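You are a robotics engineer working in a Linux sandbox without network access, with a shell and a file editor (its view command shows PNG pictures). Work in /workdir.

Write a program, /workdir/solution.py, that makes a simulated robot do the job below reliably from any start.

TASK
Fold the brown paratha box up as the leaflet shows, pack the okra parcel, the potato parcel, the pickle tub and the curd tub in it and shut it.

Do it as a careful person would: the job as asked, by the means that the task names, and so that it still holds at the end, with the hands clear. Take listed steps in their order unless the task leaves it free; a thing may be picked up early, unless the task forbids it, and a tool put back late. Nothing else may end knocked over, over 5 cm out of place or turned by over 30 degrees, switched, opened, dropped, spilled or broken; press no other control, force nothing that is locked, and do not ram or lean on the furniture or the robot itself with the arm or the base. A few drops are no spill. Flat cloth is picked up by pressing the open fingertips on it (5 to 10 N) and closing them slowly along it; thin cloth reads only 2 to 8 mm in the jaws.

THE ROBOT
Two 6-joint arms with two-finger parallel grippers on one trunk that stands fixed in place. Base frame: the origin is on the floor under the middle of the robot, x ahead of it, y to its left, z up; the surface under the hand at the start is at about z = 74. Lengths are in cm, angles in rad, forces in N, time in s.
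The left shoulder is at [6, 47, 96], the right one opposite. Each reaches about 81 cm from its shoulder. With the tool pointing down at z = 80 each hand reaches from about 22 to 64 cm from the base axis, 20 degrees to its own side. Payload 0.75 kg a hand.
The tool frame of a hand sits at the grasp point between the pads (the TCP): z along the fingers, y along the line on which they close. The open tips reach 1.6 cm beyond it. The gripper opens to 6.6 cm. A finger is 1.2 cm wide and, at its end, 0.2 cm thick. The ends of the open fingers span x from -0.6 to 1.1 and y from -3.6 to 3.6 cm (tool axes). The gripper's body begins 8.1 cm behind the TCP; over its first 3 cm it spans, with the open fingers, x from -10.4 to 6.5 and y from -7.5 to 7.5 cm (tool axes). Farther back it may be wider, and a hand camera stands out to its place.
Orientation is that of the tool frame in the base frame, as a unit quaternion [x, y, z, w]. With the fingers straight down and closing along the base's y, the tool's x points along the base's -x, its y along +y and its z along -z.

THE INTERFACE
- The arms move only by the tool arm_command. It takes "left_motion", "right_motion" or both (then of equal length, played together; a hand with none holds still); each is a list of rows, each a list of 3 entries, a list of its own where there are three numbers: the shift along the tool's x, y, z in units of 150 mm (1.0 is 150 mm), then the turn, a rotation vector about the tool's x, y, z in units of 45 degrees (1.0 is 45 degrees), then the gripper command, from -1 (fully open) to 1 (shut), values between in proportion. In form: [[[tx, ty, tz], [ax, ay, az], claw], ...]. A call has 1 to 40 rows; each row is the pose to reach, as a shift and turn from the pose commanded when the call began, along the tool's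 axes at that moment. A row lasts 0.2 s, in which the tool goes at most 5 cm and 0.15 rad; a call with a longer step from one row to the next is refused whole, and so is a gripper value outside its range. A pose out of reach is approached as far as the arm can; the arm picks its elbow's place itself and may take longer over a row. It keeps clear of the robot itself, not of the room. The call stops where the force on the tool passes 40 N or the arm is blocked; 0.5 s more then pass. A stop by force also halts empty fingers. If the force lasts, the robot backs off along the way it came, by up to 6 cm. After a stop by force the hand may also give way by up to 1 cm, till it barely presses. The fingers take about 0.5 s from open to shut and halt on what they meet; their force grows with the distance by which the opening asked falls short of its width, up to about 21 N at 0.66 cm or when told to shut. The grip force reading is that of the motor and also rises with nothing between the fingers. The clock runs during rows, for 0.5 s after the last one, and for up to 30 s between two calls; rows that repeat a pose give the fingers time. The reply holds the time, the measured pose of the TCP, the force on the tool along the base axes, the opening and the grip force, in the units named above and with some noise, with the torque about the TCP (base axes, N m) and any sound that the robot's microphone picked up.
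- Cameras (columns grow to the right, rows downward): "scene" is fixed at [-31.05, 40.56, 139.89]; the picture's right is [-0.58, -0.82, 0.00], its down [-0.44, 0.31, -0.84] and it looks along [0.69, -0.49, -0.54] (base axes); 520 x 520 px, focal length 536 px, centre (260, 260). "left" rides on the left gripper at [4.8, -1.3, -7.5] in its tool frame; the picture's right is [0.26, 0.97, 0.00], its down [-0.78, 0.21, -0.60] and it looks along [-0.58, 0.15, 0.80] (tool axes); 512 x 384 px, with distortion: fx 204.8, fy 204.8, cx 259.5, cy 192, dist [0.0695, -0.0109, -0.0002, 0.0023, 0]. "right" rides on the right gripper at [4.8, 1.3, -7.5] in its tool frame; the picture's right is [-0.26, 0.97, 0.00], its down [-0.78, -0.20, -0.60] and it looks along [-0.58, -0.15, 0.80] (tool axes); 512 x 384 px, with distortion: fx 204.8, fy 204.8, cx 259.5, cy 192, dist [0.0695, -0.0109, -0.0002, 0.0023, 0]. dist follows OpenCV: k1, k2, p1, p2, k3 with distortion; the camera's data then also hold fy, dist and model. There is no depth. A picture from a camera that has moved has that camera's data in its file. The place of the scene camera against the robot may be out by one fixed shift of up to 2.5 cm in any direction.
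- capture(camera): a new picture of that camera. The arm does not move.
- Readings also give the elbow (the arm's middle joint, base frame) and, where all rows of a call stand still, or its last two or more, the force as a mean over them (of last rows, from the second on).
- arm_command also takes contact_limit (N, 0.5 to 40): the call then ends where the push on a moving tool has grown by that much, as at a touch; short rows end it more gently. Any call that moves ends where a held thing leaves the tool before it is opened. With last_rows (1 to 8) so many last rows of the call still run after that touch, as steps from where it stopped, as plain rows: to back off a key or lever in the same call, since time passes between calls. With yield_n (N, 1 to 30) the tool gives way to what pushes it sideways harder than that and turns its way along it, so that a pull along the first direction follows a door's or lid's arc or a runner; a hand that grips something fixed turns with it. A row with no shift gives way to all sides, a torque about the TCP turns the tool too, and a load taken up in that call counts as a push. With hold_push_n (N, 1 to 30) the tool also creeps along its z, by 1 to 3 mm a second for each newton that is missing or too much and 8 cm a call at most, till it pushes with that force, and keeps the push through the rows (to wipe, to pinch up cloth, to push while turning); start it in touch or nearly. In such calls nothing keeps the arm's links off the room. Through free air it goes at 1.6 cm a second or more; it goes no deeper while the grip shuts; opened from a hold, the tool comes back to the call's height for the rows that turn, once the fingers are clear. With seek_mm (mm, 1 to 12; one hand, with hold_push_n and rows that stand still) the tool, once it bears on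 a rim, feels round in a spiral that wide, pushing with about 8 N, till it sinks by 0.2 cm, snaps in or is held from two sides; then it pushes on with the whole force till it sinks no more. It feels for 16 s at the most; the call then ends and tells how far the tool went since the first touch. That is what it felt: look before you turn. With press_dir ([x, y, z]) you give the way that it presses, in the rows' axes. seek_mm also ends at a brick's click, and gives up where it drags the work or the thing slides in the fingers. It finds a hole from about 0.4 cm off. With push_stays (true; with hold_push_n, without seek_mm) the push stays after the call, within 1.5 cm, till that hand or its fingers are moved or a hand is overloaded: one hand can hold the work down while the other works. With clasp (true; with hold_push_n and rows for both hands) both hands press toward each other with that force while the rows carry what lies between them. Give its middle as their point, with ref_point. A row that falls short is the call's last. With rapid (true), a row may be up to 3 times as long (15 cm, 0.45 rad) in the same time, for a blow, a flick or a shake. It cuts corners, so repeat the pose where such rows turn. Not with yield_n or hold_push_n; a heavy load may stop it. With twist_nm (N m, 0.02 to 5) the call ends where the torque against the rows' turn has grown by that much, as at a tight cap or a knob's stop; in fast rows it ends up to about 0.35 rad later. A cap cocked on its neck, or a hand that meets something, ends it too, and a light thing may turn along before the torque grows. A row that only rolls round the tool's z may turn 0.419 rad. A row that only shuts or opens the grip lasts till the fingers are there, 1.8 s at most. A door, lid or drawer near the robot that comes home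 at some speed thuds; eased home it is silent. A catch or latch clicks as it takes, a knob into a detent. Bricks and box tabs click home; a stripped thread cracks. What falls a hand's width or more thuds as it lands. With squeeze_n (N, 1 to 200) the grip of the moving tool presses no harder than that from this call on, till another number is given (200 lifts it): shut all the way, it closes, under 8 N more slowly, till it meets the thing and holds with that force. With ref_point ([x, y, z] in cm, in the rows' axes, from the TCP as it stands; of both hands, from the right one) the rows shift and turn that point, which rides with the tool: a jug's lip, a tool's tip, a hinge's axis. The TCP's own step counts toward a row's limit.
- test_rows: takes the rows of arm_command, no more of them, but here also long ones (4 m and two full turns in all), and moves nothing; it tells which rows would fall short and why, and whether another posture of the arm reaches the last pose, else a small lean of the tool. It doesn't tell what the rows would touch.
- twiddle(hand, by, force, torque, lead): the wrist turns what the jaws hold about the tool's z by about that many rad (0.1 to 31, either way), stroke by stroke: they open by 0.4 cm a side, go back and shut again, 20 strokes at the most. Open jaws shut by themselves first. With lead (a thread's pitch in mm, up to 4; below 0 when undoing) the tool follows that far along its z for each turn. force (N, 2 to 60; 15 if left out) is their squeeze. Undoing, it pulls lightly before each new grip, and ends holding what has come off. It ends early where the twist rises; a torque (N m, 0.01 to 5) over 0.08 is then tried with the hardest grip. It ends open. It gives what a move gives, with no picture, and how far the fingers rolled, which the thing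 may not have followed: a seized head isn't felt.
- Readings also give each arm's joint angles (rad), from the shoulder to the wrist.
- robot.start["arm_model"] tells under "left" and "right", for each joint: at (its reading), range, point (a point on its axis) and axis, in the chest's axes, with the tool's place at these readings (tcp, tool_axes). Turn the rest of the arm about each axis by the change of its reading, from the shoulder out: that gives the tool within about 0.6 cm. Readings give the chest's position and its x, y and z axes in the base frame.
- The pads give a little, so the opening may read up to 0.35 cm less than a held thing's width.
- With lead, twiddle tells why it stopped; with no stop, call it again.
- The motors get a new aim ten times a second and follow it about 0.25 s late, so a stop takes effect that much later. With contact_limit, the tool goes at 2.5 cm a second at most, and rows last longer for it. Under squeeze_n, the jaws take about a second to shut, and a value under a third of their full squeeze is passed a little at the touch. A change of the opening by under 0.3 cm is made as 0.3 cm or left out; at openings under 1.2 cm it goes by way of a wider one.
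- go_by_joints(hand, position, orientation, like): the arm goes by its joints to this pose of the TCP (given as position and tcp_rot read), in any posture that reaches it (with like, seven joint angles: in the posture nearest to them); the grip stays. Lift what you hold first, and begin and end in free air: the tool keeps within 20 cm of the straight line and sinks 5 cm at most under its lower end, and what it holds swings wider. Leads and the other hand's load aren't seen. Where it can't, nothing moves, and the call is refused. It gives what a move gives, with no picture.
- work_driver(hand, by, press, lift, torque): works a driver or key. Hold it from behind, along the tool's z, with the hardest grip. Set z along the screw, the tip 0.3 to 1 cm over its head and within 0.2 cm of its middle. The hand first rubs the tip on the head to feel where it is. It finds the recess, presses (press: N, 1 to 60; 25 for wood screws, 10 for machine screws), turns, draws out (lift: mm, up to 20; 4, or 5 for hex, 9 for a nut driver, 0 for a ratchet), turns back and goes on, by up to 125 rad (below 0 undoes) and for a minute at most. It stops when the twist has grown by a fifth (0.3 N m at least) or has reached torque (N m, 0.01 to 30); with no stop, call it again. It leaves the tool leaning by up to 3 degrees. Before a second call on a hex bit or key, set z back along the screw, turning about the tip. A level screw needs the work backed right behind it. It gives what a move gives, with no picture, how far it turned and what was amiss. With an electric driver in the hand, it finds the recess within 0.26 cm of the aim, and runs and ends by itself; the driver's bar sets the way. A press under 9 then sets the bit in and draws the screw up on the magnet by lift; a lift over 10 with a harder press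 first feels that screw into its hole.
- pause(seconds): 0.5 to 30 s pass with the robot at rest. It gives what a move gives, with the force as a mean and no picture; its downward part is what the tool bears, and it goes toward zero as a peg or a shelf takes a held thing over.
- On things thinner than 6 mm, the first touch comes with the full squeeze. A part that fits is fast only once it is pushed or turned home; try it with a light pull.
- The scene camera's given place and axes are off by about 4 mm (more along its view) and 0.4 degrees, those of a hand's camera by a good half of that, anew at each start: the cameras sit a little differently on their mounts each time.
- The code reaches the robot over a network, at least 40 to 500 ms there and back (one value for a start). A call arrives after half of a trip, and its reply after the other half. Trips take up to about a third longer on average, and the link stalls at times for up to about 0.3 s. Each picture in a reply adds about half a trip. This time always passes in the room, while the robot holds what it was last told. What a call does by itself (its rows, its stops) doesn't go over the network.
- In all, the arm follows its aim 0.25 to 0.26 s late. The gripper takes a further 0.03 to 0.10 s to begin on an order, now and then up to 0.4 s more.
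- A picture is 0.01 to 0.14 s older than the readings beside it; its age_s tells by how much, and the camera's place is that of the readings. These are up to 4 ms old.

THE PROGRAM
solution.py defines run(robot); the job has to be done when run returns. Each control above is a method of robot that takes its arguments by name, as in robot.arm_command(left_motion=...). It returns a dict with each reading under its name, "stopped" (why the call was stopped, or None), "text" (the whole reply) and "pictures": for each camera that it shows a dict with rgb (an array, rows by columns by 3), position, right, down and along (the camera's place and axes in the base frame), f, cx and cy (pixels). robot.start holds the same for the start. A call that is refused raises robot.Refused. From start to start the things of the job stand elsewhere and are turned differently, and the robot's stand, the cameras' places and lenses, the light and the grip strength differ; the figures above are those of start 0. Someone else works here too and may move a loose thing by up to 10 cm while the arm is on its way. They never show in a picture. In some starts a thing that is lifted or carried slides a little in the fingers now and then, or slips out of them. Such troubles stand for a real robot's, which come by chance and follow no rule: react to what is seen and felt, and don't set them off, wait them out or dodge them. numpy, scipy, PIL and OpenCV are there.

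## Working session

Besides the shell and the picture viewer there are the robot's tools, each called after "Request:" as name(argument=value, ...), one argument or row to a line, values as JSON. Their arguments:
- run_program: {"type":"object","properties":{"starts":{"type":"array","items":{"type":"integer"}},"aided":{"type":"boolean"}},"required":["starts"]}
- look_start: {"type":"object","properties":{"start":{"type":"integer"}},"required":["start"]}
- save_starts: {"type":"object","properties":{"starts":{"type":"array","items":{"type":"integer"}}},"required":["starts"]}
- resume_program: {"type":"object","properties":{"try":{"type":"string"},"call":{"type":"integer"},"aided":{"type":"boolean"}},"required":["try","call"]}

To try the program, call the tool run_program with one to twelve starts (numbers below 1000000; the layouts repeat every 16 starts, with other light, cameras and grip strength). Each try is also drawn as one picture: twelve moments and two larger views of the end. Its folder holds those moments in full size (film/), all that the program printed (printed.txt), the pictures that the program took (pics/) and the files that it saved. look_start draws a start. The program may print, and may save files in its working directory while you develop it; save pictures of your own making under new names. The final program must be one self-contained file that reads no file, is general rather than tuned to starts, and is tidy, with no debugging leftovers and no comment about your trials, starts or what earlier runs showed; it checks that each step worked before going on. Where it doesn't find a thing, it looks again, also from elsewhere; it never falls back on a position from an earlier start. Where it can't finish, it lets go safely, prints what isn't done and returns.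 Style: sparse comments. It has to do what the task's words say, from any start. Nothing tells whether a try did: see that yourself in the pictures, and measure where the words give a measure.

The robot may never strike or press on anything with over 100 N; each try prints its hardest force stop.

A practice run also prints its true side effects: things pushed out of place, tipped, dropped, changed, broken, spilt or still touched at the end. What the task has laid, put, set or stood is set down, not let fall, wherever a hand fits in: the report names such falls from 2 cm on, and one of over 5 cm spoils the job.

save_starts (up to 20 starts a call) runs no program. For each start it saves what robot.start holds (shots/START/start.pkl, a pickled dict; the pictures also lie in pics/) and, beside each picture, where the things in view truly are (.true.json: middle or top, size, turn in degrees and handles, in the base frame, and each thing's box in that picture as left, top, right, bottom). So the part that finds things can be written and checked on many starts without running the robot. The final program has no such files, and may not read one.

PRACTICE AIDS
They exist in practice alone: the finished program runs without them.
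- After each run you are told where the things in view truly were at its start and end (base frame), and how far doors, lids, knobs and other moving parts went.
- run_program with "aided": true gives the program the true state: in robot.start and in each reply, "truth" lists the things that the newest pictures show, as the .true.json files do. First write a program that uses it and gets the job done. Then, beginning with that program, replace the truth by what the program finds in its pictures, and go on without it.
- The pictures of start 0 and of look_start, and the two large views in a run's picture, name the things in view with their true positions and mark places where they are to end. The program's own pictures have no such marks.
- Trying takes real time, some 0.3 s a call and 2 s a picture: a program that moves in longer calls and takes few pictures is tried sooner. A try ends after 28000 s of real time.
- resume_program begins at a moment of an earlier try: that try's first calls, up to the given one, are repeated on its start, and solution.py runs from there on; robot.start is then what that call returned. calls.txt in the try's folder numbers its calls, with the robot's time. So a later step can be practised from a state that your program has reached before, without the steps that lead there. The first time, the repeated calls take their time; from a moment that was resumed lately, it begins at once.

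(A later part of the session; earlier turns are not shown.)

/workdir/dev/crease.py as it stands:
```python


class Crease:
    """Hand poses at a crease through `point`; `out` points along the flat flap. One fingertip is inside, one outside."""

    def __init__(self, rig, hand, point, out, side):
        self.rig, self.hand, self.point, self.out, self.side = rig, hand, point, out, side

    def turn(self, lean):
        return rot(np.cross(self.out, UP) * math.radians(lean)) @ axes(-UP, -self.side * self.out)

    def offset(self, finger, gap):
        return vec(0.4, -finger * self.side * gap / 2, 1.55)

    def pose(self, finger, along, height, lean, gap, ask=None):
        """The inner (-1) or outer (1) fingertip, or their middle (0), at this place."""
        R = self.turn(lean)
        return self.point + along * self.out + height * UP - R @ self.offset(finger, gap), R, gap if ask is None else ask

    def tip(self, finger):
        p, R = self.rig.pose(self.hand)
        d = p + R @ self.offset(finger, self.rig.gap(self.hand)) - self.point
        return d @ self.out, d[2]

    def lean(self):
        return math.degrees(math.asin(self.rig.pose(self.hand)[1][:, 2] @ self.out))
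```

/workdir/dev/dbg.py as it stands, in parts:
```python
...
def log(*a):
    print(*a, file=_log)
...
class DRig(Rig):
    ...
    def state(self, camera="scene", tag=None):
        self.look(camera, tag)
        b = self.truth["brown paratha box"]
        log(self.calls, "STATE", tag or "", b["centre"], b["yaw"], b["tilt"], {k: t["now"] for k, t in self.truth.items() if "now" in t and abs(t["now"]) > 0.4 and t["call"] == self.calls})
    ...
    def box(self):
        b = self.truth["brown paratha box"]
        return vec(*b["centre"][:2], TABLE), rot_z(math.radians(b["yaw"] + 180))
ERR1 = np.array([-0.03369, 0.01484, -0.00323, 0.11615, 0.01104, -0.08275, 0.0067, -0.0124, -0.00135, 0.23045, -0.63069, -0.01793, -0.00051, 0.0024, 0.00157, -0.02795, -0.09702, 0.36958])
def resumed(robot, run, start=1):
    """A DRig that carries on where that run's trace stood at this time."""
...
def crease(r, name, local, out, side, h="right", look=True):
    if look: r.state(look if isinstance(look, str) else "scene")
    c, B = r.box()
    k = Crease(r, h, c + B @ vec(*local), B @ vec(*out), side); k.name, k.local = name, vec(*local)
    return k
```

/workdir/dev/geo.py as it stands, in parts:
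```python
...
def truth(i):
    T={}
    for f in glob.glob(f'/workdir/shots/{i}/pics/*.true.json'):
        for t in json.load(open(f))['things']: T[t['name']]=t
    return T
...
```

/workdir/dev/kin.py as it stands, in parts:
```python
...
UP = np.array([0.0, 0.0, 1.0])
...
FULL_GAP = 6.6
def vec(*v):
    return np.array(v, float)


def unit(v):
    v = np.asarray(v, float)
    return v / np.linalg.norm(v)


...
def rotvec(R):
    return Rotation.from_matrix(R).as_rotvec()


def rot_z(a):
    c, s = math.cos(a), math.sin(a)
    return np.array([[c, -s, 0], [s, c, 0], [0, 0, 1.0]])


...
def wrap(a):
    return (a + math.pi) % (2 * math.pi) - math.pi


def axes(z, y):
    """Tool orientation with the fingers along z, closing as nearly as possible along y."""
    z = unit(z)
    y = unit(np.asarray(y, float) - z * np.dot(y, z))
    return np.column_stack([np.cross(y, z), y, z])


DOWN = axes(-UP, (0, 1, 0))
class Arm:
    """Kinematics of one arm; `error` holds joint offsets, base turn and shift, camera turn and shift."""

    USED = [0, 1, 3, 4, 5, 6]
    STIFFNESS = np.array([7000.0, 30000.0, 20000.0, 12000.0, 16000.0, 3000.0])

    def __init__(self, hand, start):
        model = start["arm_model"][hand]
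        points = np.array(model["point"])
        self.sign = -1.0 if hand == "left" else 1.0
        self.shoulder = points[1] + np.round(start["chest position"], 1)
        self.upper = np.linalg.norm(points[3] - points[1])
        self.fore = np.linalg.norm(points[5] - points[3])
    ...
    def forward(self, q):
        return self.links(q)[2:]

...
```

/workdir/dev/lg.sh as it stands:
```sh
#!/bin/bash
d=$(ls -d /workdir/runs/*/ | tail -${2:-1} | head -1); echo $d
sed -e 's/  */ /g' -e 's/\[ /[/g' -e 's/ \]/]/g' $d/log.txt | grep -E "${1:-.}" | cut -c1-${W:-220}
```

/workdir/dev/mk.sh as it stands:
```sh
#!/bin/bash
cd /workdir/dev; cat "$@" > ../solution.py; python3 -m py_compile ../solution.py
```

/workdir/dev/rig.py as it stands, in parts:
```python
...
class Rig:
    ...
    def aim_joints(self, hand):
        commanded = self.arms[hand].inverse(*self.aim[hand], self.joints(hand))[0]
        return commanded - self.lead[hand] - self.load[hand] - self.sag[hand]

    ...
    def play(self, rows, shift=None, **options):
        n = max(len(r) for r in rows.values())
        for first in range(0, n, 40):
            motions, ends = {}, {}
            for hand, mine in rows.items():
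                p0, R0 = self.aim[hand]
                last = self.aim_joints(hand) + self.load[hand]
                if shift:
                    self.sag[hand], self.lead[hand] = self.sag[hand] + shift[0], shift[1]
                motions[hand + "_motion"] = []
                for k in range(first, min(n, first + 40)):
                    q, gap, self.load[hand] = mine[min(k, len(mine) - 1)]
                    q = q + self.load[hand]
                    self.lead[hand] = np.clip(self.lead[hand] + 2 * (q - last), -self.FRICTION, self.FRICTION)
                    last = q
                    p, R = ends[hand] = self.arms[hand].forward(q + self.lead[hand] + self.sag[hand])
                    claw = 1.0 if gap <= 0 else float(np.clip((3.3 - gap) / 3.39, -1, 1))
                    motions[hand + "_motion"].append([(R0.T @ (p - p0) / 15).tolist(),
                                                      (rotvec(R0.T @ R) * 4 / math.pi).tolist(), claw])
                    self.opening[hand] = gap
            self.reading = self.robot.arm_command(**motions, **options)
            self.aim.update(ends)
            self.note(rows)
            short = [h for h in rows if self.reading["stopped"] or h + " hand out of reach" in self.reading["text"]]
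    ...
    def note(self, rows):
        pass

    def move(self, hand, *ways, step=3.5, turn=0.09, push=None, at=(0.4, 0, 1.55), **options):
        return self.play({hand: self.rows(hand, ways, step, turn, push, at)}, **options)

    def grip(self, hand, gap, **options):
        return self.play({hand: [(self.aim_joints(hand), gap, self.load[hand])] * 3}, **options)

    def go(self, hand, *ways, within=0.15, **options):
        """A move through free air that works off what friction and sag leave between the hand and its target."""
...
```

```bash
cd /workdir
cd dev; sed -i 's/STIFFNESS = np.array(\[7000.0, 30000.0, 20000.0/STIFFNESS = np.array([7000.0, 24000.0, 20000.0/' kin.py
python3 - <<'EOF'
s=open('rig.py').read()
s=s.replace("last = self.aim_joints(hand) + self.load[hand]\n","last = self.aim_joints(hand)\n")
s=s.replace("                    q = q + self.load[hand]\n","")
s=s.replace("forward(q + self.lead[hand] + self.sag[hand])","forward(q + self.load[hand] + self.lead[hand] + self.sag[hand])")
open('rig.py','w').write(s)
EOF
cat > fold.py <<'EOF'


def flap_edge(width, angle):
    """The outer lower edge of a raised flap: how far out from its crease and how high."""
    a = math.radians(angle)
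    return vec(width * math.cos(a) + 0.1 * math.sin(a), width * math.sin(a) - 0.1 * math.cos(a) + 0.1)


class Folder:
    """Folds flaps with one hand: one fingertip holds the card down, the other finger moves the flap."""

    LEAN = 48

    def __init__(self, rig, hand):
        self.rig, self.hand = rig, hand
        self.trim = np.zeros(3)

    def bear(self, k, ways, want, gain=0.5, **options):
        """Follows waypoints while the inner fingertip presses; the push is trimmed towards the wanted force."""
        rig = self.rig
        done = rig.move(self.hand, *ways, step=1.0, turn=0.06, push=want + self.trim,
                        at=k.offset(-1, rig.gap(self.hand)), **options)
        if done:
            self.trim = self.trim + gain * np.clip(want + rig.force(self.hand), -8, 8)
        k.note()
        return done

    def stroke(self, k, width, rest, peak, softer=1.0):
        rig, hand = self.rig, self.hand
        out, depth = flap_edge(width, rest)
        gap = min(FULL_GAP, out + 3.2)
        low = depth < 1.5
        lean, height = (-6, -0.1) if low else (0, 0.8)
        rig.go(hand, k.pose(1, out + 1.1, depth + 2.5, lean, gap), k.pose(1, out + 1.1, height + 0.7, lean, gap), squeeze_n=200)
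        rig.move(hand, k.pose(1, out + 1.1, height, lean, gap), k.pose(1, out - 0.4, height, lean, gap), step=0.45,
                 push=-3 * UP if low else None)
        k.note()
        k.point = k.point + (k.tip(1)[0] - out - 0.05) * k.out
        lean = -2.2 if depth < 0.9 else 0
        inside = rig.gap(hand) - out
        self.trim = np.zeros(3)
        for force in (6, 16):
            self.bear(k, [k.pose(-1, -inside, 0.17, lean, rig.gap(hand), gap)] * 2, -force * UP, gain=0)
        inside, depth = -k.tip(-1)[0], depth - 0.17 - rig.gap(hand) * math.sin(math.radians(lean))
        if inside < 2.0:
            peak = min(peak, (23 * inside / softer - 8.8) / 0.35)
        gentle = rest < 30
        ways = []
        for angle in np.arange(rest + 3, peak + 1, 3.0):
            reach = flap_edge(width, angle) + (inside, -0.17)
            span, slope = np.linalg.norm(reach), math.degrees(math.atan2(reach[1], reach[0]))
            lean = max(slope - math.degrees(math.asin(min(1, depth / span))), angle - 80, 0)
            if lean > self.LEAN and angle - self.LEAN < 42:
                break
            lean = min(lean, self.LEAN)
            gap = span * math.cos(math.radians(slope - lean))
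            if angle > 90 + lean:
                gap = (inside * math.sin(math.radians(angle)) + 0.17) / math.sin(math.radians(angle - lean))
            ways.append(k.pose(-1, -inside, 0.17, lean, gap, gap - (0.7 if gentle else 0.35)))
            reached = angle
        log("stroke", rest, "inside %.1f" % inside, "to", reached)
        for i in range(0, len(ways), 4):
            if not self.bear(k, ways[i:i + 4], -26 * UP - 4 * k.out, squeeze_n=12 if gentle else 200):
                break
        along, lean = k.tip(-1)[0], k.lean()
        back = max(0, min(lean, 0.61 * (reached - 16) - 80))
        rig.move(hand, k.pose(-1, along, 0.17, lean, FULL_GAP), k.pose(-1, along, 0.3, back, FULL_GAP),
                 push=-5 * UP, at=k.offset(-1, FULL_GAP), squeeze_n=200)
        return rig.move(hand, k.pose(-1, along + 0.3, 2, back, FULL_GAP), k.pose(-1, along + 0.3, 8, 0, FULL_GAP))

    def ear(self, corner, outward, forward, side, peak=135):
        """Turns the ear at this corner in: one fingertip stands inside the corner, the other sweeps round it."""
        rig, hand = self.rig, self.hand

        def pose(anchor, finger, height, lean=4):
            span = np.subtract(finger, anchor)
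            k = Crease(rig, hand, corner + anchor[0] * outward + anchor[1] * forward, unit(span[0] * outward + span[1] * forward), side)
            return k, k.pose(-1, 0, height, lean, min(FULL_GAP, np.linalg.norm(span)))

        anchor = vec(-2.3, -2.6)
        rig.go(hand, pose((-1.9, -2.9), (2.7, 1.8), 7)[1], pose((-1.9, -2.9), (2.7, 1.8), 1.0)[1], squeeze_n=200)
        k, way = pose(anchor, (1.6, 2.7), 0.17)
        self.trim = np.zeros(3)
        self.bear(k, [pose(anchor, (1.6, 2.7), 0.6)[1], way], -4 * UP, gain=0)
        self.bear(k, [way] * 2, -14 * UP, gain=0)
        steps = []
        for angle in np.arange(0, peak + 1, 15):
            a = math.radians(angle)
            radius = 3.0 + 0.6 * angle / peak
            clear = 0.75 * max(0, 1 - angle / 110)
            steps.append(pose(anchor, radius * vec(-math.sin(a), math.cos(a)) + (0.1 + clear) * vec(math.cos(a), math.sin(a)), 0.17))
        for i in range(0, len(steps), 2):
            self.bear(steps[i][0], [s[1] for s in steps[i:i + 2]], -18 * UP)
        k, way = pose(anchor, (-1.2, 3.5), 0.17)
        self.bear(k, [way], -6 * UP, gain=0)
        return rig.move(hand, pose(anchor, (-1.2, 3.5), 1)[1], pose(anchor, (-1.2, 3.5), 8)[1])

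    def drag(self, k, rest, shift, turn, about):
        """Takes a raised wall by its faces and slides the card: turned about a point, then shifted."""
        rig, hand = self.rig, self.hand
        middle = 0.5 * flap_edge(5.2, rest)[0]
        rig.go(hand, k.pose(0, middle, 7, 0, 5), k.pose(0, middle, 1.5, 0, 5), squeeze_n=200)
        rig.move(hand, k.pose(0, 0, 1.5, 0, 0.3, 0), step=0.4)
        rig.grip(hand, 0)
        p, R = k.pose(0, 0, 1.5, 0, 0.3)[:2]
        ways = [(about + rot_z(turn * s) @ (p - about) + shift * s, rot_z(turn * s) @ R) for s in np.linspace(0, 1, 5)[1:]]
        rig.go(hand, *ways, step=2.0, turn=0.06)
        p, R = ways[-1]
        rig.grip(hand, 5)
        return rig.move(hand, (p + 6.5 * UP, R))
EOF
cat >> dbg.py <<'EOF'
Crease.name = None; Crease.local = None
def _crease_note(k):
    r = k.rig; c, B = r.box()
    off = (k.point - (c + B @ k.local)) @ k.out if k.local is not None else 0
    log("T", r.calls, vec(*k.tip(-1)) + (off, 0), vec(*k.tip(1)) + (off, 0), "L%.0f" % k.lean(), "g", r.gap(k.hand), r.reading[k.hand + "_finger_force"], "flap", r.truth.get(k.name or r.watch, {}).get("now"), r.force(k.hand), "off %.1f" % off, r.truth["brown paratha box"]["yaw"], r.truth["brown paratha box"]["tilt"] or "")
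Crease.note = _crease_note
DRig.watch = None
def now(r, name):
    return r.truth.get(name, {}).get("now", 0)
def place(r, F, x, y, yaw, name="left side", local=(9.6, 2, 0), out=(1, 0, 0), side=1):
    k = crease(r, name, local, out, side); c, B = r.box()
    turn = wrap(math.radians(yaw) - math.atan2(B[1, 0], B[0, 0]))
    if np.linalg.norm(vec(x, y) - c[:2]) + 15 * abs(turn) > 1:
        F.drag(k, now(r, name), vec(x - c[0], y - c[1], 0), turn, c)
def fold(r, F, name, local, out, side, width, peak, enough, softer=1.0, rest=None, look="scene"):
    for i in range(6):
        k = crease(r, name, local, out, side, look=look)
        a = rest() if rest else now(r, name)
        if a > enough or (i and a < 2): break
        F.stroke(k, width, a, peak, softer)
EOF
cat > e14.py <<'EOF'
def run(robot):
    r = DRig(robot); h = "right"
    r.arms[h].error = ERR1
    r.move("left", ((25, 30, 105), DOWN))
    F = Folder(r, h)
    fold(r, F, "left side", (9.6, 2, 0), (1, 0, 0), 1, 5.19, 152, 75)
    place(r, F, 37.5, -27, 0)
    fold(r, F, "right side", (-9.6, 2, 0), (-1, 0, 0), -1, 5.19, 152, 75, look="right")
    r.state("scene")
EOF
./mk.sh kin.py rig.py crease.py fold.py dbg.py e14.py
```

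```text
(no output)
```

Request:
run_program(
  starts=[1],
  aided=true,
)

```text
start 1: the program ran to its end; ended at 108 s after 77 calls; force stops 0; side effects: none; picture: runs/029_start1/film.png
truly, at the start (base frame, cm): brown paratha box middle [32.5, -30.1, 74.1], turned -174.0 degrees; okra parcel middle [46.1, 9.1, 75.6], turned 133.0 degrees; brown paratha box inside top [32.5, -30.2, 74.2], turned -174.0 degrees; potato parcel middle [41.4, 14.1, 75.6], turned 135.0 degrees; pickle tub middle [37.4, 0.5, 75.8], turned 134.0 degrees; curd tub middle [32.4, 5.7, 75.8], turned 134.0 degrees; brown paratha box left side middle [44.7, -28.9, 74.1], turned to 0.0 degrees (shut 90.0, open 0.0); brown paratha box front wall middle [31.2, -17.6, 74.1], turned to -0.0 degrees (shut 90.0, open 0.0); brown paratha box left front ear middle [43.3, -16.3, 74.1], turned to -0.0 degrees (shut 90.0, open 0.0); brown paratha box wall top middle [30.9, -14.8, 74.1], turned to -0.0 degrees (shut 90.0, open 0.0); brown paratha box inner wall middle [30.6, -12.0, 74.1], turned to -0.0 degrees (shut 90.0, open 0.0); brown paratha box back wall middle [33.8, -42.6, 74.1], turned to -0.0 degrees (shut 90.0, open 0.0); brown paratha box right side middle [20.4, -31.4, 74.1], turned to 0.0 degrees (shut 90.0, open 0.0); brown paratha box left back ear middle [45.9, -41.3, 74.1], turned to 0.0 degrees (shut 90.0, open 0.0); order tray middle [40.3, 8.3, 74.6], turned 134.0 degrees; leaflet middle [65.2, -33.4, 87.3], turned -88.0 degrees
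truly, at the end (base frame, cm): brown paratha box middle [37.6, -27.0, 74.1], turned -179.0 degrees; okra parcel middle [46.1, 9.1, 75.6], turned 133.0 degrees; brown paratha box inside top [37.6, -27.1, 74.2], turned -179.0 degrees; potato parcel middle [41.4, 14.1, 75.6], turned 135.0 degrees; pickle tub middle [37.4, 0.5, 75.8], turned 134.0 degrees; curd tub middle [32.4, 5.7, 75.8], turned 134.0 degrees; brown paratha box right side middle [25.4, -27.2, 74.1], turned to 0.1 degrees (shut 90.0, open 0.0); brown paratha box right front ear middle [25.2, -14.5, 74.1], turned to 0.2 degrees (shut 90.0, open 0.0); brown paratha box right back ear middle [25.6, -39.7, 74.1], turned to 0.8 degrees (shut 90.0, open 0.0); brown paratha box front wall middle [37.4, -14.4, 74.1], turned to 0.0 degrees (shut 90.0, open 0.0); brown paratha box wall top middle [37.4, -11.6, 74.1], turned to -0.0 degrees (shut 90.0, open 0.0); brown paratha box back wall middle [37.8, -39.6, 74.1], turned to 0.0 degrees (shut 90.0, open 0.0); brown paratha box inner wall middle [37.3, -8.8, 74.1], turned to -0.0 degrees (shut 90.0, open 0.0); brown paratha box left side middle [47.6, -26.9, 76.7], turned to 82.2 degrees (shut 90.0, open 0.0); brown paratha box left front ear middle [48.1, -14.3, 76.5], turned to -15.2 degrees (shut 90.0, open 0.0); brown paratha box left back ear middle [48.5, -39.3, 76.5], turned to -15.2 degrees (shut 90.0, open 0.0)
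truly, parts that move: brown paratha box left side turns from 90 (shut) to 0 (open) degrees: 0 at the start, 0 to 147 on the way, 82.2 at the end; brown paratha box front wall turns from 90 (shut) to 0 (open) degrees: -0 at the start, -0 to 0.4 on the way, 0 at the end; brown paratha box left front ear turns from 90 (shut) to 0 (open) degrees: -0 at the start, -19 to -0 on the way, -15.2 at the end; brown paratha box wall top turns from 90 (shut) to 0 (open) degrees: -0 at the start, -0 to -0 on the way, -0 at the end; brown paratha box inner wall turns from 90 (shut) to 0 (open) degrees: -0 at the start, -0 to -0 on the way, -0 at the end; brown paratha box back wall turns from 90 (shut) to 0 (open) degrees: -0 at the start, -0.4 to 0.4 on the way, 0 at the end; brown paratha box right side turns from 90 (shut) to 0 (open) degrees: 0 at the start, 0 to 0.1 on the way, 0.1 at the end; brown paratha box left back ear turns from 90 (shut) to 0 (open) degrees: 0 at the start, -18.9 to 0.1 on the way, -15.2 at the end
```

```bash
cd /workdir/dev; W=150 ./lg.sh '^T|stroke|STATE|stopped|reach'
```

```text
/workdir/runs/029_start1/
2 STATE [32.5, -30.1, 74.1] -174.0 0 {}
T 4 [-1.25 0.59] [5.31 -0.02] L-5 g 6.59 0.1 flap 0.0 [7.5 2.4 1.8] off 0.0 -174.0 
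T 5 [-1.22 0.21] [5.33 -0.] L-2 g 6.56 0.1 flap 0.0 [0.5 0. 8.8] off 0.1 -174.0 
T 6 [-1.23 0.19] [5.33 -0.] L-2 g 6.56 0.0 flap 0.0 [2.4 0.8 14.3] off 0.1 -174.0 
stroke 0.0 inside 1.3 to 60.0
T 7 [-1.34 0.15] [5.03 0.99] L8 g 6.43 10.3 flap 11.5 [8.9 3.2 27.4] off -0.0 -174.0 
T 8 [-1.27 0.18] [4.79 2.04] L17 g 6.34 9.1 flap 23.6 [5. 0.2 24.8] off 0.1 -174.0 
T 9 [-1.26 0.2] [3.54 2.55] L26 g 5.34 0.1 flap 5.4 [-1.2 -0.9 26.9] off 0.1 -174.0 
T 10 [-1.35 0.22] [2.89 3.32] L36 g 5.25 0.0 flap 5.4 [6.1 2.1 19.3] off 0.1 -174.0 
T 11 [-1.39 0.19] [2.18 3.94] L46 g 5.18 0.1 flap 5.4 [1.6 0.4 29.7] off 0.1 -174.0 
14 STATE [32.3, -30.3, 74.1] -174.0 0 {'left side': 5.1}
T 16 [-1.28 0.62] [5.22 0.] L-5 g 6.53 1.1 flap 5.1 [6.6 2.8 0.8] off 0.0 -174.0 
T 17 [-1.28 0.22] [5.17 -0.03] L-2 g 6.46 0.0 flap 5.1 [2.8 1.1 6.2] off -0.0 -174.0 
T 18 [-1.29 0.17] [5.16 -0.04] L-2 g 6.46 0.1 flap 5.2 [1.5 0.8 15.8] off -0.0 -174.0 
stroke 5.1 inside 1.3 to 59.1
T 19 [-1.27 0.16] [4.97 0.99] L8 g 6.3 9.6 flap 16.9 [10.3 2.9 26.] off -0.0 -174.0 
T 20 [-1.28 0.21] [4.66 2.04] L17 g 6.21 9.6 flap 29.0 [3.3 1.4 26.] off -0.0 -174.0 
T 21 [-1.25 0.22] [4.13 2.92] L27 g 6.02 9.0 flap 41.0 [5.5 1.1 16.5] off 0.1 -174.0 
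T 22 [-0.95 0.28] [3.49 3.64] L37 g 5.57 8.2 flap 52.1 [7.6 1.8 21.8] off 0.2 -174.0 
T 23 [-0.84 0.26] [3.18 3.88] L42 g 5.41 8.7 flap 56.0 [6.7 2.3 25.5] off 0.2 -174.0 
26 STATE [32.0, -30.4, 74.1] -174.0 0 {'left side': 24.8}
T 28 [-1.86 0.44] [4.6 0.37] L-1 g 6.46 0.2 flap 24.7 [4.4 1.2 -3.2] off 0.4 -173.0 
T 29 [-1.76 0.17] [4.74 0.17] L0 g 6.5 0.4 flap 23.6 [1.5 -0.3 17.] off 0.0 -173.0 
T 30 [-1.74 0.16] [4.72 0.16] L0 g 6.46 0.1 flap 23.6 [0.4 -0.1 24.8] off 0.0 -173.0 
stroke 24.8 inside 1.8 to 90.8
T 31 [-1.78 0.16] [4.39 1.12] L9 g 6.24 9.4 flap 36.3 [7.2 3.3 27.1] off 0.0 -173.0 
T 32 [-1.81 0.21] [3.88 2.04] L18 g 5.98 9.4 flap 49.4 [7.6 2. 23.2] off 0.0 -173.0 
T 33 [-1.78 0.25] [3.26 2.7] L26 g 5.6 10.0 flap 60.9 [9.1 0.1 18.7] off 0.0 -173.0 
T 34 [-1.12 0.24] [2.91 3.08] L35 g 4.93 3.3 flap 68.4 [5.2 2.9 19.9] off 0.4 -173.0 
T 35 [-1.07 0.24] [2.22 3.46] L44 g 4.61 5.3 flap 80.1 [3.4 0.9 28.3] off 0.4 -173.0 
36 t56.5 r 2 at [39.46 -27.27 76.79] err [0.03 -0.06 -0.28] [-0.8 -0.1 0.4] F [-4. -0.8 7.1] gap 4.22 0.0 stopped in row 2 (right hand): the held thin
T 36 [-1.04 0.19] [1.78 3.32] L48 g 4.22 0.0 flap 90.1 [-4. -0.8 7.1] off 0.4 -173.0 
39 STATE [30.9, -30.9, 74.1] -173.0 0 {'left side': 45.3}
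T 43 [-2.87 1.07] [3.63 1.12] L0 g 6.5 0.0 flap 45.3 [4.1 3. -2.5] off 0.0 -173.0 
T 44 [-2.61 0.27] [3.89 0.32] L0 g 6.5 0.0 flap 45.3 [-1.5 -1.7 1.7] off -0.1 -173.0 
T 45 [-2.56 0.17] [3.97 0.22] L0 g 6.53 0.8 flap 45.3 [-1.4 -1.7 13.4] off -0.1 -173.0 
stroke 45.3 inside 2.4 to 150.3
T 46 [-2.38 0.19] [2.99 0.84] L7 g 5.41 0.1 flap 57.9 [8.1 3. 15.4] off -0.0 -173.0 
T 47 [-2.4 0.22] [2.44 1.42] L14 g 4.99 0.1 flap 69.9 [8.2 3. 16.9] off -0.0 -173.0 
T 48 [-2.43 0.21] [1.82 1.8] L20 g 4.54 0.1 flap 81.0 [2.6 1. 23.6] off -0.0 -173.0 
T 49 [-2.49 0.19] [1.13 2.02] L27 g 4.06 0.2 flap 92.0 [8.9 2.6 16.5] off -0.0 -173.0 
T 50 [-2.54 0.18] [0.11 1.86] L32 g 3.14 0.1 flap 107.1 [1.2 -2.3 28.6] off -0.0 -173.0 
T 51 [-2.53 0.23] [-0.5 1.79] L38 g 2.56 0.1 flap 117.1 [1.7 -1.3 30.3] off -0.0 -173.0 
T 52 [-2.55 0.18] [-1.25 1.6] L48 g 1.92 0.0 flap 132.4 [4.5 2.3 23.9] off -0.0 -173.0 
T 53 [-2.5 0.2] [-1.64 1.15] L48 g 1.28 5.7 flap 147.0 [2.1 -1. 28.4] off 0.0 -172.0 
54 t83.7 r 3 at [36.87 -27.85 75.77] err [-0.05 -0.11 0.04] [-0.1 -0.1 0.5] F [-2. -1.9 6.8] gap 1.47 0.3 stopped in row 3 (right hand): the held thin
T 54 [-2.49 0.19] [-1.51 1.28] L48 g 1.47 0.3 flap 142.5 [-2. -1.9 6.8] off 0.0 -172.0 
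57 STATE [30.7, -31.1, 74.1] -172.0 0 {'left side': 82.1, 'left front ear': -15.2, 'left back ear': -15.2}
58 STATE [30.7, -31.1, 74.1] -172.0 0 {'left side': 82.1, 'left front ear': -15.2, 'left back ear': -15.2}
68 STATE [37.6, -27.0, 74.1] -179.0 0 {'left side': 82.2, 'left front ear': -15.2, 'left back ear': -15.2}
69 t101.2 r 8 at [24.81 -24.72 77.86] err [0.02 0.1 1.38] [1. -0.5 -0.1] F [1. 0.8 1.9] gap 6.46 0.0 right hand out of reach, approached as far as the
70 t102.3 r 9 at [24.71 -24.84 77.32] err [-1.58 -0.05 1.53] [0.6 -0.3 0.] F [0.2 -0.4 2.] gap 6.46 0.1 right hand out of reach, approached as far as 
T 70 [-0.13 2.13] [6.29 1.42] L-6 g 6.46 0.1 flap 0.1 [0.2 -0.4 2.] off 0.0 -179.0 
71 t103.1 r 3 at [24.75 -24.84 77.16] err [-0.14 -0.01 1.56] [0.6 -4. -0.1] F [-0.8 -1.1 2.3] gap 6.46 0.1 right hand out of reach, approached as far 
T 71 [-0.17 1.96] [6.25 1.26] L-6 g 6.46 0.1 flap 0.1 [-0.8 -1.1 2.3] off 1.1 -179.0 
72 t104.0 r 3 at [24.67 -24.94 77.07] err [-0.22 -0.12 1.47] [0.2 -3.8 -0.2] F [-1.3 -2.4 0.9] gap 6.46 0.1 right hand out of reach, approached as far
T 72 [-0.08 1.86] [6.34 1.19] L-6 g 6.46 0.1 flap 0.1 [-1.3 -2.4 0.9] off 1.1 -179.0 
stroke 0.1 inside 1.1 to 48.099999999999994
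73 t104.9 r 5 at [24.67 -24.94 77.06] err [-0.46 -0.12 0.94] [0.5 -13.6 0.1] F [-1.2 -1.6 1.1] gap 6.14 0.1 right hand out of reach, approached as far
T 73 [0.08 1.84] [6.18 1.19] L-6 g 6.14 0.1 flap 0.1 [-1.2 -1.6 1.1] off 1.1 -179.0 
74 t105.8 r 3 at [24.67 -24.93 77.06] err [0.09 -0.1 1.21] [0.3 -6. 0.1] F [-1.5 -0.6 1.7] gap 6.46 0.0 right hand out of reach, approached as far as 
76 STATE [37.6, -27.0, 74.1] -179.0 0 {'left side': 82.2, 'left front ear': -15.2, 'left back ear': -15.2}
77 STATE [37.6, -27.0, 74.1] -179.0 0 {'left side': 82.2, 'left front ear': -15.2, 'left back ear': -15.2, 'right back ear': 0.8}
```

```bash
cd /workdir/dev; W=420 ./lg.sh '^(36|69|70) '; python3 mont.py ../v/m.png 2 1 ../runs/029_start1/film/*1[01]*.png 2>&1 | tail -1; ls ../runs/029_start1/film ../runs/029_start1/pics | head -40; cat mont.py
```

```text
/workdir/runs/029_start1/
36 t56.5 r 2 at [39.46 -27.27 76.79] err [0.03 -0.06 -0.28] [-0.8 -0.1 0.4] F [-4. -0.8 7.1] gap 4.22 0.0 stopped in row 2 (right hand): the held thing left the tool; the commanded pose is now the measured one | [31.0, -30.8, 74.1] -173.0 0 ls=90
69 t101.2 r 8 at [24.81 -24.72 77.86] err [0.02 0.1 1.38] [1. -0.5 -0.1] F [1. 0.8 1.9] gap 6.46 0.0 right hand out of reach, approached as far as the arm can: row 8 (row 8: the arm would meet the robot's body; short by 1.2 cm and 0.017 rad) | [37.6, -27.0, 74.1] -179.0 0 lbe=-15 lfe=-15 ls=82
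70 t102.3 r 9 at [24.71 -24.84 77.32] err [-1.58 -0.05 1.53] [0.6 -0.3 0.] F [0.2 -0.4 2.] gap 6.46 0.1 right hand out of reach, approached as far as the arm can: row 2 (row 2: the arm would meet the robot's body; short by 0.7 cm and 0.0 rad) | [37.6, -27.0, 74.1] -179.0 0 lbe=-15 lfe=-15 ls=82
../runs/029_start1/film:
00_0s.png
01_9s.png
02_22s.png
03_36s.png
04_41s.png
05_52s.png
06_61s.png
07_71s.png
08_84s.png
09_94s.png
10_107s.png
11_108s.png

../runs/029_start1/pics:
000_left.json
000_left.png
000_right.json
000_right.png
000_scene.json
000_scene.png
002_scene.json
002_scene.png
017_scene.json
017_scene.png
032_scene.json
032_scene.png
048_scene.json
048_scene.png
070_scene.json
070_scene.png
071_scene.json
071_scene.png
082_right.json
082_right.png
092_right.json
092_right.png
093_scene.json
093_scene.png
#!/usr/bin/env python3
"""mont.py out cols scale files... (png or pkl); env ROT=1 rotates hand pictures"""
import sys, cv2, pickle, os, numpy as np
out, cols, sc = sys.argv[1], int(sys.argv[2]), float(sys.argv[3])
ims=[]
for f in sys.argv[4:]:
    im = pickle.load(open(f,'rb'))['pic']['rgb'][:,:,::-1].copy() if f.endswith('.pkl') else cv2.imread(f)
    if os.environ.get('ROT') and im.shape[0]==384: im=im[::-1,::-1].copy()
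    if os.environ.get('CROP'):
        x0,y0,x1,y1=map(int,os.environ['CROP'].split(','))
        im=im[y0:y1,x0:x1].copy()
    im=cv2.resize(im,None,fx=sc,fy=sc,interpolation=cv2.INTER_CUBIC if sc>1 else cv2.INTER_AREA)
    cv2.putText(im,os.path.basename(f)[:-4],(3,13),cv2.FONT_HERSHEY_SIMPLEX,0.45,(0,255,255),1)
    ims.append(im)
h=max(i.shape[0] for i in ims); w=max(i.shape[1] for i in ims)
rows=(len(ims)+cols-1)//cols
W=np.zeros((rows*h,cols*w,3),np.uint8)
for k,i in enumerate(ims): W[k//cols*h:k//cols*h+i.shape[0],k%cols*w:k%cols*w+i.shape[1]]=i
cv2.imwrite(out,W)
```

View /workdir/runs/029_start1/film.png

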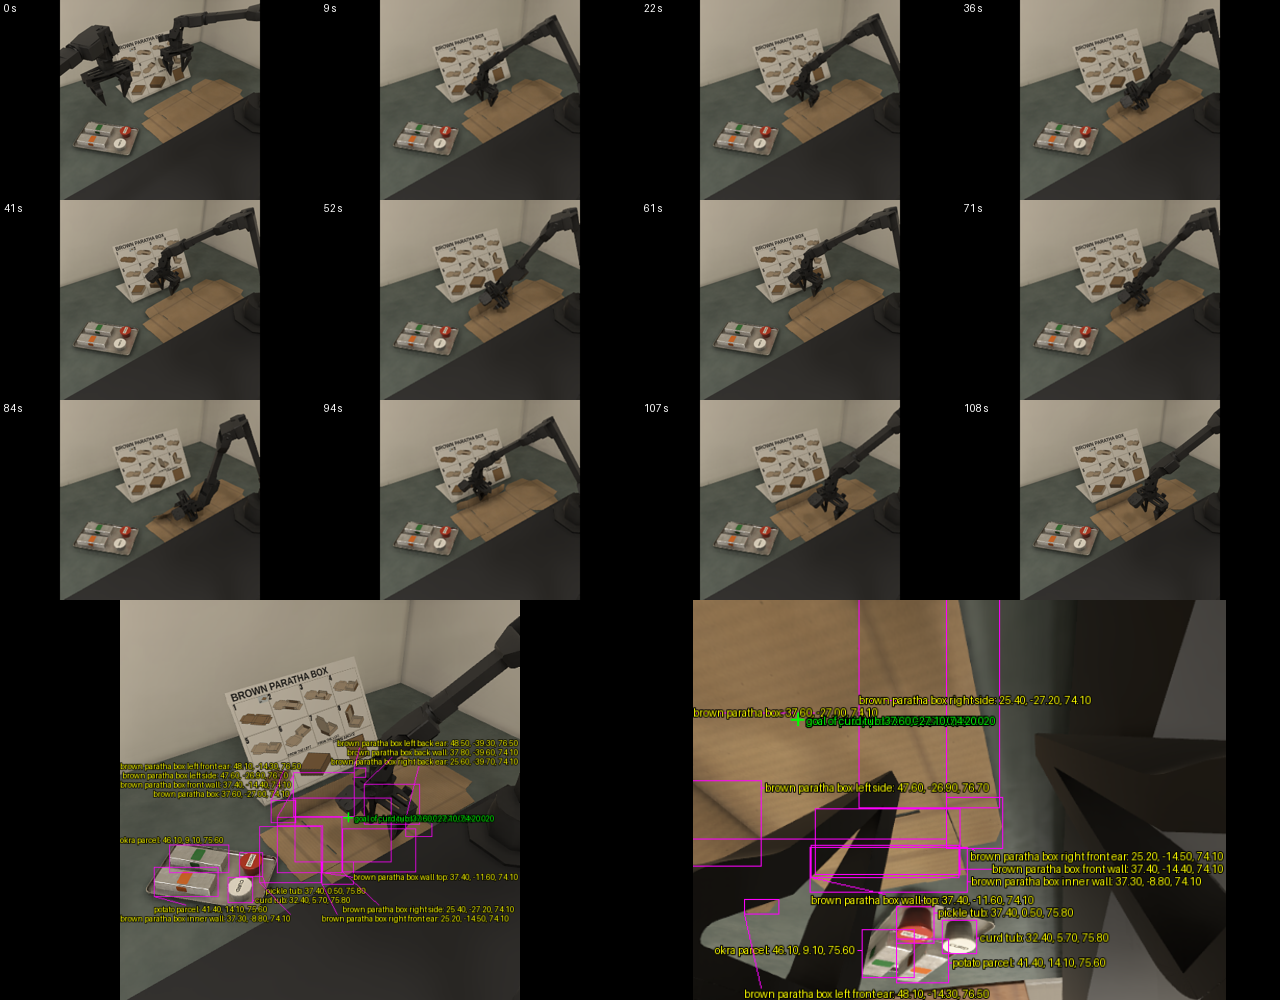

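```bash
cd /workdir/dev; cat > e15.py <<'EOF'
import re
def run(robot):
    r = DRig(robot); h = "right"
    r.move("left", ((25, 55, 110), DOWN))
    r.move(h, ((42, -30, 90), axes(-UP, (1, 0, 0))))
    def probe(R, y, z, x0=42):
        p0, R0 = r.aim[h]
        P = [vec(x0, y, 92), vec(x0, y, z)] + [vec(x, y, z) for x in np.arange(36, 17.4, -0.5)]
        rows = [[(R0.T @ (p - p0) / 15).tolist(), (rotvec(R0.T @ R) * 4 / math.pi).tolist(), -1] for p in P]
        t = robot.test_rows(right_motion=rows)["text"]
        m = re.search(r"rows? (\d+)", t)
        why = "body" if "body" in t[:200] else t[:120]
        return ("%.1f %s" % (P[int(m.group(1)) - 1][0], why)) if m else t[:80]
    for name, R in (("close-x,long+y", axes(-UP, (-1, 0, 0))), ("close-x,long-y", axes(-UP, (1, 0, 0))), ("close-y,long+x", DOWN), ("close-y,long-x", axes(-UP, (0, -1, 0))),
                    ("diag", axes(-UP, (1, 1, 0))), ("lean48in", axes((math.sin(.84), 0, -math.cos(.84)), (1, 0, 0))), ("lean48in'", axes((math.sin(.84), 0, -math.cos(.84)), (-1, 0, 0)))):
        for z in (75.5, 80):
            log("T", name, z, [(y, probe(R, y, z)) for y in (-60, -47, -35, -25, -15, -5)])
    p0, R0 = r.aim[h]
    log("T", robot.test_rows(right_motion=[[(R0.T @ (vec(x, -30, 75.5) - p0) / 15).tolist(), [0, 0, 0], -1] for x in (40, 30, 24, 22)])["text"])
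EOF
./mk.sh kin.py rig.py crease.py fold.py dbg.py e15.py
```

```text
(no output)
```

Request:
run_program(
  starts=[1],
)

```text
start 1: the program ran to its end; ended at 23 s after 87 calls; force stops 0; side effects: none; picture: runs/030_start1/film.png
truly, at the start (base frame, cm): brown paratha box middle [32.5, -30.1, 74.1], turned -174.0 degrees; okra parcel middle [46.1, 9.1, 75.6], turned 133.0 degrees; brown paratha box inside top [32.5, -30.2, 74.2], turned -174.0 degrees; potato parcel middle [41.4, 14.1, 75.6], turned 135.0 degrees; pickle tub middle [37.4, 0.5, 75.8], turned 134.0 degrees; curd tub middle [32.4, 5.7, 75.8], turned 134.0 degrees; brown paratha box left side middle [44.7, -28.9, 74.1], turned to 0.0 degrees (shut 90.0, open 0.0); brown paratha box front wall middle [31.2, -17.6, 74.1], turned to -0.0 degrees (shut 90.0, open 0.0); brown paratha box left front ear middle [43.3, -16.3, 74.1], turned to -0.0 degrees (shut 90.0, open 0.0); brown paratha box wall top middle [30.9, -14.8, 74.1], turned to -0.0 degrees (shut 90.0, open 0.0); brown paratha box inner wall middle [30.6, -12.0, 74.1], turned to -0.0 degrees (shut 90.0, open 0.0); brown paratha box back wall middle [33.8, -42.6, 74.1], turned to -0.0 degrees (shut 90.0, open 0.0); brown paratha box right side middle [20.4, -31.4, 74.1], turned to 0.0 degrees (shut 90.0, open 0.0); brown paratha box left back ear middle [45.9, -41.3, 74.1], turned to 0.0 degrees (shut 90.0, open 0.0); order tray middle [40.3, 8.3, 74.6], turned 134.0 degrees; leaflet middle [65.2, -33.4, 87.3], turned -88.0 degrees
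truly, at the end (base frame, cm): brown paratha box middle [32.5, -30.1, 74.1], turned -174.0 degrees; okra parcel middle [46.1, 9.1, 75.6], turned 133.0 degrees; brown paratha box inside top [32.5, -30.2, 74.2], turned -174.0 degrees; potato parcel middle [41.4, 14.1, 75.6], turned 135.0 degrees; pickle tub middle [37.4, 0.5, 75.8], turned 134.0 degrees; curd tub middle [32.4, 5.7, 75.8], turned 134.0 degrees; brown paratha box left side middle [44.7, -28.9, 74.1], turned to 0.0 degrees (shut 90.0, open 0.0); brown paratha box left back ear middle [45.9, -41.3, 74.1], turned to 0.0 degrees (shut 90.0, open 0.0); brown paratha box left front ear middle [43.3, -16.3, 74.1], turned to -0.0 degrees (shut 90.0, open 0.0); brown paratha box back wall middle [33.8, -42.6, 74.1], turned to -0.0 degrees (shut 90.0, open 0.0); brown paratha box front wall middle [31.2, -17.6, 74.1], turned to -0.0 degrees (shut 90.0, open 0.0); leaflet middle [65.2, -33.4, 87.3], turned -88.0 degrees; brown paratha box wall top middle [30.9, -14.8, 74.1], turned to -0.0 degrees (shut 90.0, open 0.0); brown paratha box inner wall middle [30.6, -12.0, 74.1], turned to -0.0 degrees (shut 90.0, open 0.0); brown paratha box right side middle [20.4, -31.4, 74.1], turned to 0.0 degrees (shut 90.0, open 0.0); brown paratha box right back ear middle [21.7, -43.8, 74.1], turned to 0.0 degrees (shut 90.0, open 0.0)
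truly, parts that move: brown paratha box left side turns from 90 (shut) to 0 (open) degrees: 0 at the start, 0 to 0 on the way, 0 at the end; brown paratha box front wall turns from 90 (shut) to 0 (open) degrees: -0 at the start, -0 to -0 on the way, -0 at the end; brown paratha box left front ear turns from 90 (shut) to 0 (open) degrees: -0 at the start, -0 to -0 on the way, -0 at the end; brown paratha box wall top turns from 90 (shut) to 0 (open) degrees: -0 at the start, -0 to -0 on the way, -0 at the end; brown paratha box inner wall turns from 90 (shut) to 0 (open) degrees: -0 at the start, -0 to -0 on the way, -0 at the end; brown paratha box back wall turns from 90 (shut) to 0 (open) degrees: -0 at the start, -0 to -0 on the way, -0 at the end; brown paratha box right side turns from 90 (shut) to 0 (open) degrees: 0 at the start, 0 to 0 on the way, 0 at the end; brown paratha box left back ear turns from 90 (shut) to 0 (open) degrees: 0 at the start, 0 to 0 on the way, 0 at the end
```

```bash
cd /workdir/dev; W=520 ./lg.sh '^T' | sed "s/ body//g; s/'//g"
```

```text
/workdir/runs/030_start1/
T close-x,long+y 75.5 [(-60, 42.0 right hand would fall short: row 1, 2, 3, 4, 5, 6, 7, 8, 9, 10, 11, 12, 13, 14, 15, 16, 17, 18, 19, 20, 21, 22, 23, 24, ), (-47, 42.0 right hand would fall short: row 1, 2, 3, 4, 5, 6, 7, 8, 9, 10, 11, 12, 13, 14, 15, 16, 17, 18, 19, 20, 21, 22, 23, 24, ), (-35, 42.0 right hand would fall short: row 1, 2, 3, 4, 5, 6, 7, 8, 9, 10, 11, 12, 13, 14, 15, 16, 17, 18, 19, 20, 21, 22, 23, 24, ), (-25, 42.0 right hand would fall short: row 1, 2, 3, 4, 5, 6, 7, 8, 9, 10, 11, 12, 13, 1
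T close-x,long+y 80 [(-60, 42.0 right hand would fall short: row 1, 2, 3, 4, 5, 6, 7, 8, 9, 10, 11, 12, 13, 14, 15, 16, 17, 18, 19, 20, 21, 22, 23, 24, ), (-47, 42.0 right hand would fall short: row 1, 2, 3, 4, 5, 6, 7, 8, 9, 10, 11, 12, 13, 14, 15, 16, 17, 18, 19, 20, 21, 22, 23, 24, ), (-35, 42.0 right hand would fall short: row 1, 2, 3, 4, 5, 6, 7, 8, 9, 10, 11, 12, 13, 14, 15, 16, 17, 18, 19, 20, 21, 22, 23, 24, ), (-25, 42.0 right hand would fall short: row 1, 2, 3, 4, 5, 6, 7, 8, 9, 10, 11, 12, 13, 14,
T close-x,long-y 75.5 [(-60, 24.5), (-47, 24.5), (-35, 24.5), (-25, 24.5), (-15, 24.5), (-5, 24.5)]
T close-x,long-y 80 [(-60, 22.5), (-47, 23.5), (-35, 22.5), (-25, 22.5), (-15, 22.5), (-5, 22.5)]
T close-y,long+x 75.5 [(-60, 23.0), (-47, 23.0), (-35, 23.0), (-25, 23.0), (-15, 23.0), (-5, 23.0)]
T close-y,long+x 80 [(-60, 19.0), (-47, 22.0), (-35, 19.0), (-25, 19.0), (-15, 18.5), (-5, 18.5)]
T close-y,long-x 75.5 [(-60, 19.5), (-47, 42.0 right hand would fall short: row 1, 2, 3, 19, 20, 21, 22, 23, 24, 25, 26, 27, 28, 29, 30, 31, 32, 33, 34, 35, 36, 37, 38), (-35, 42.0 right hand would fall short: row 1, 2, 3, 4, 5, 6, 7, 8, 9, 10, 11, 12, 13, 14, 15, 16, 17, 18, 19, 20, 21, 22, 23, 24, ), (-25, 42.0 right hand would fall short: row 1, 2, 3, 4, 5, 6, 7, 8, 9, 10, 11, 12, 13, 14, 15, 16, 17, 18, 19, 20, 21, 22, 23, 24, ), (-15, 42.0 right hand would fall short: row 1, 2, 3, 4, 5, 6, 7, 8, 
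T close-y,long-x 80 [(-60, 19.0), (-47, 42.0 right hand would fall short: row 1, 2, 3, 4, 5, 6, 7, 8, 9, 10, 11, 12, 13, 14, 15, 16, 17, 18, 19, 20, 21, 22, 23, 24, ), (-35, 42.0 right hand would fall short: row 1, 2, 3, 4, 5, 6, 7, 8, 9, 10, 11, 12, 13, 14, 15, 16, 17, 18, 19, 20, 21, 22, 23, 24, ), (-25, 42.0 right hand would fall short: row 1, 2, 3, 4, 5, 6, 7, 8, 9, 10, 11, 12, 13, 14, 15, 16, 17, 18, 19, 20, 21, 22, 23, 24, ), (-15, 42.0 right hand would fall short: row 1, 2, 3, 4, 5, 6, 7, 8, 9,
T diag 75.5 [(-60, 20.5), (-47, 23.5), (-35, 23.5), (-25, 23.5), (-15, 23.5), (-5, 23.0)]
T diag 80 [(-60, 17.5), (-47, 22.5), (-35, 22.0), (-25, 22.0), (-15, 22.0), (-5, 22.0)]
T lean48in 75.5 [(-60, 31.0), (-47, 42.0 right hand would fall short: row 1, 2, 3, 4, 5, 6, 7, 8, 9, 10, 11, 12, 13, 14, 15, 16, 17, 18, 19, 20, 21, 22, 23, 24, ), (-35, 42.0 right hand would fall short: row 1, 2, 3, 4, 5, 6, 7, 8, 9, 10, 11, 12, 13, 14, 15, 16, 17, 18, 19, 20, 21, 22, 23, 24, ), (-25, 42.0 right hand would fall short: row 1, 2, 3, 4, 5, 6, 7, 8, 9, 10, 11, 12, 13, 14, 15, 16, 17, 18, 19, 20, 21, 22, 23, 24, ), (-15, 42.0 right hand would fall short: row 1, 2, 3, 4, 5, 6, 7, 8, 9, 10,
T lean48in 80 [(-60, 29.0), (-47, 42.0 right hand would fall short: row 1, 2, 3, 4, 5, 6, 7, 8, 9, 10, 11, 12, 13, 17, 18, 19, 20, 21, 22, 23, 24, 25, 26, 27, ), (-35, 42.0 right hand would fall short: row 1, 2, 3, 4, 5, 6, 7, 8, 9, 10, 11, 12, 13, 14, 15, 16, 17, 18, 19, 20, 21, 22, 23, 24, ), (-25, 42.0 right hand would fall short: row 1, 2, 3, 4, 5, 6, 7, 8, 9, 10, 11, 12, 13, 14, 15, 16, 17, 18, 19, 20, 21, 22, 23, 24, ), (-15, 42.0 right hand would fall short: row 1, 2, 3, 4, 5, 6, 7, 8, 9, 10, 1
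T lean48in 75.5 [(-60, 31.0), (-47, 42.0 right hand would fall short: row 2, 3, 4, 5, 6, 7, 8, 9, 10, 11, 12, 13, 14, 15, 16, 17, 18, 19, 20, 21, 22, 23, 24, 25,), (-35, 42.0 right hand would fall short: row 1, 2, 3, 4, 5, 6, 7, 8, 9, 10, 11, 12, 13, 14, 15, 16, 17, 18, 19, 20, 21, 22, 23, 24, ), (-25, 42.0 right hand would fall short: row 1, 2, 3, 4, 5, 6, 7, 8, 9, 10, 11, 12, 13, 14, 15, 16, 17, 18, 19, 20, 21, 22, 23, 24, ), (-15, 42.0 right hand would fall short: row 1, 2, 3, 4, 5, 6, 7, 8, 9, 10
T lean48in 80 [(-60, 29.0), (-47, 42.0 right hand would fall short: row 2, 3, 4, 5, 6, 7, 8, 9, 10, 11, 12, 13, 14, 15, 16, 17, 18, 19, 20, 21, 22, 23, 24, 25,), (-35, 42.0 right hand would fall short: row 1, 2, 3, 4, 5, 6, 7, 8, 9, 10, 11, 12, 13, 14, 15, 16, 17, 18, 19, 20, 21, 22, 23, 24, ), (-25, 42.0 right hand would fall short: row 1, 2, 3, 4, 5, 6, 7, 8, 9, 10, 11, 12, 13, 14, 15, 16, 17, 18, 19, 20, 21, 22, 23, 24, ), (-15, 42.0 right hand would fall short: row 1, 2, 3, 4, 5, 6, 7, 8, 9, 10, 
T right hand would fall short: row 3, 4 (row 3: the arm would meet the robots; short by 1.0 cm and 0.0 rad; no clear posture reaches the last pose from here; it does with the tool turned by [0.0, 0.262, 0.0] rad about the base axes)
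```

```bash
cd /workdir/dev; sed -n '55,59p' ../runs/029_start1/calls.txt
cat > e16.py <<'EOF'
def run(robot):
    r = resumed(robot, "029_start1"); h = "right"
    r.arms[h].error = ERR1
    F = Folder(r, h)
    r.state()
    place(r, F, 40.5, -27, 0)
    fold(r, F, "right side", (-9.6, 2, 0), (-1, 0, 0), -1, 5.19, 152, 75, look="right")
    r.state("scene")
EOF
./mk.sh kin.py rig.py crease.py fold.py dbg.py e16.py
```

```text
55 86.4 s arm_command
56 87.7 s arm_command
57 87.9 s capture
58 88.1 s capture
59 89.5 s arm_command
```

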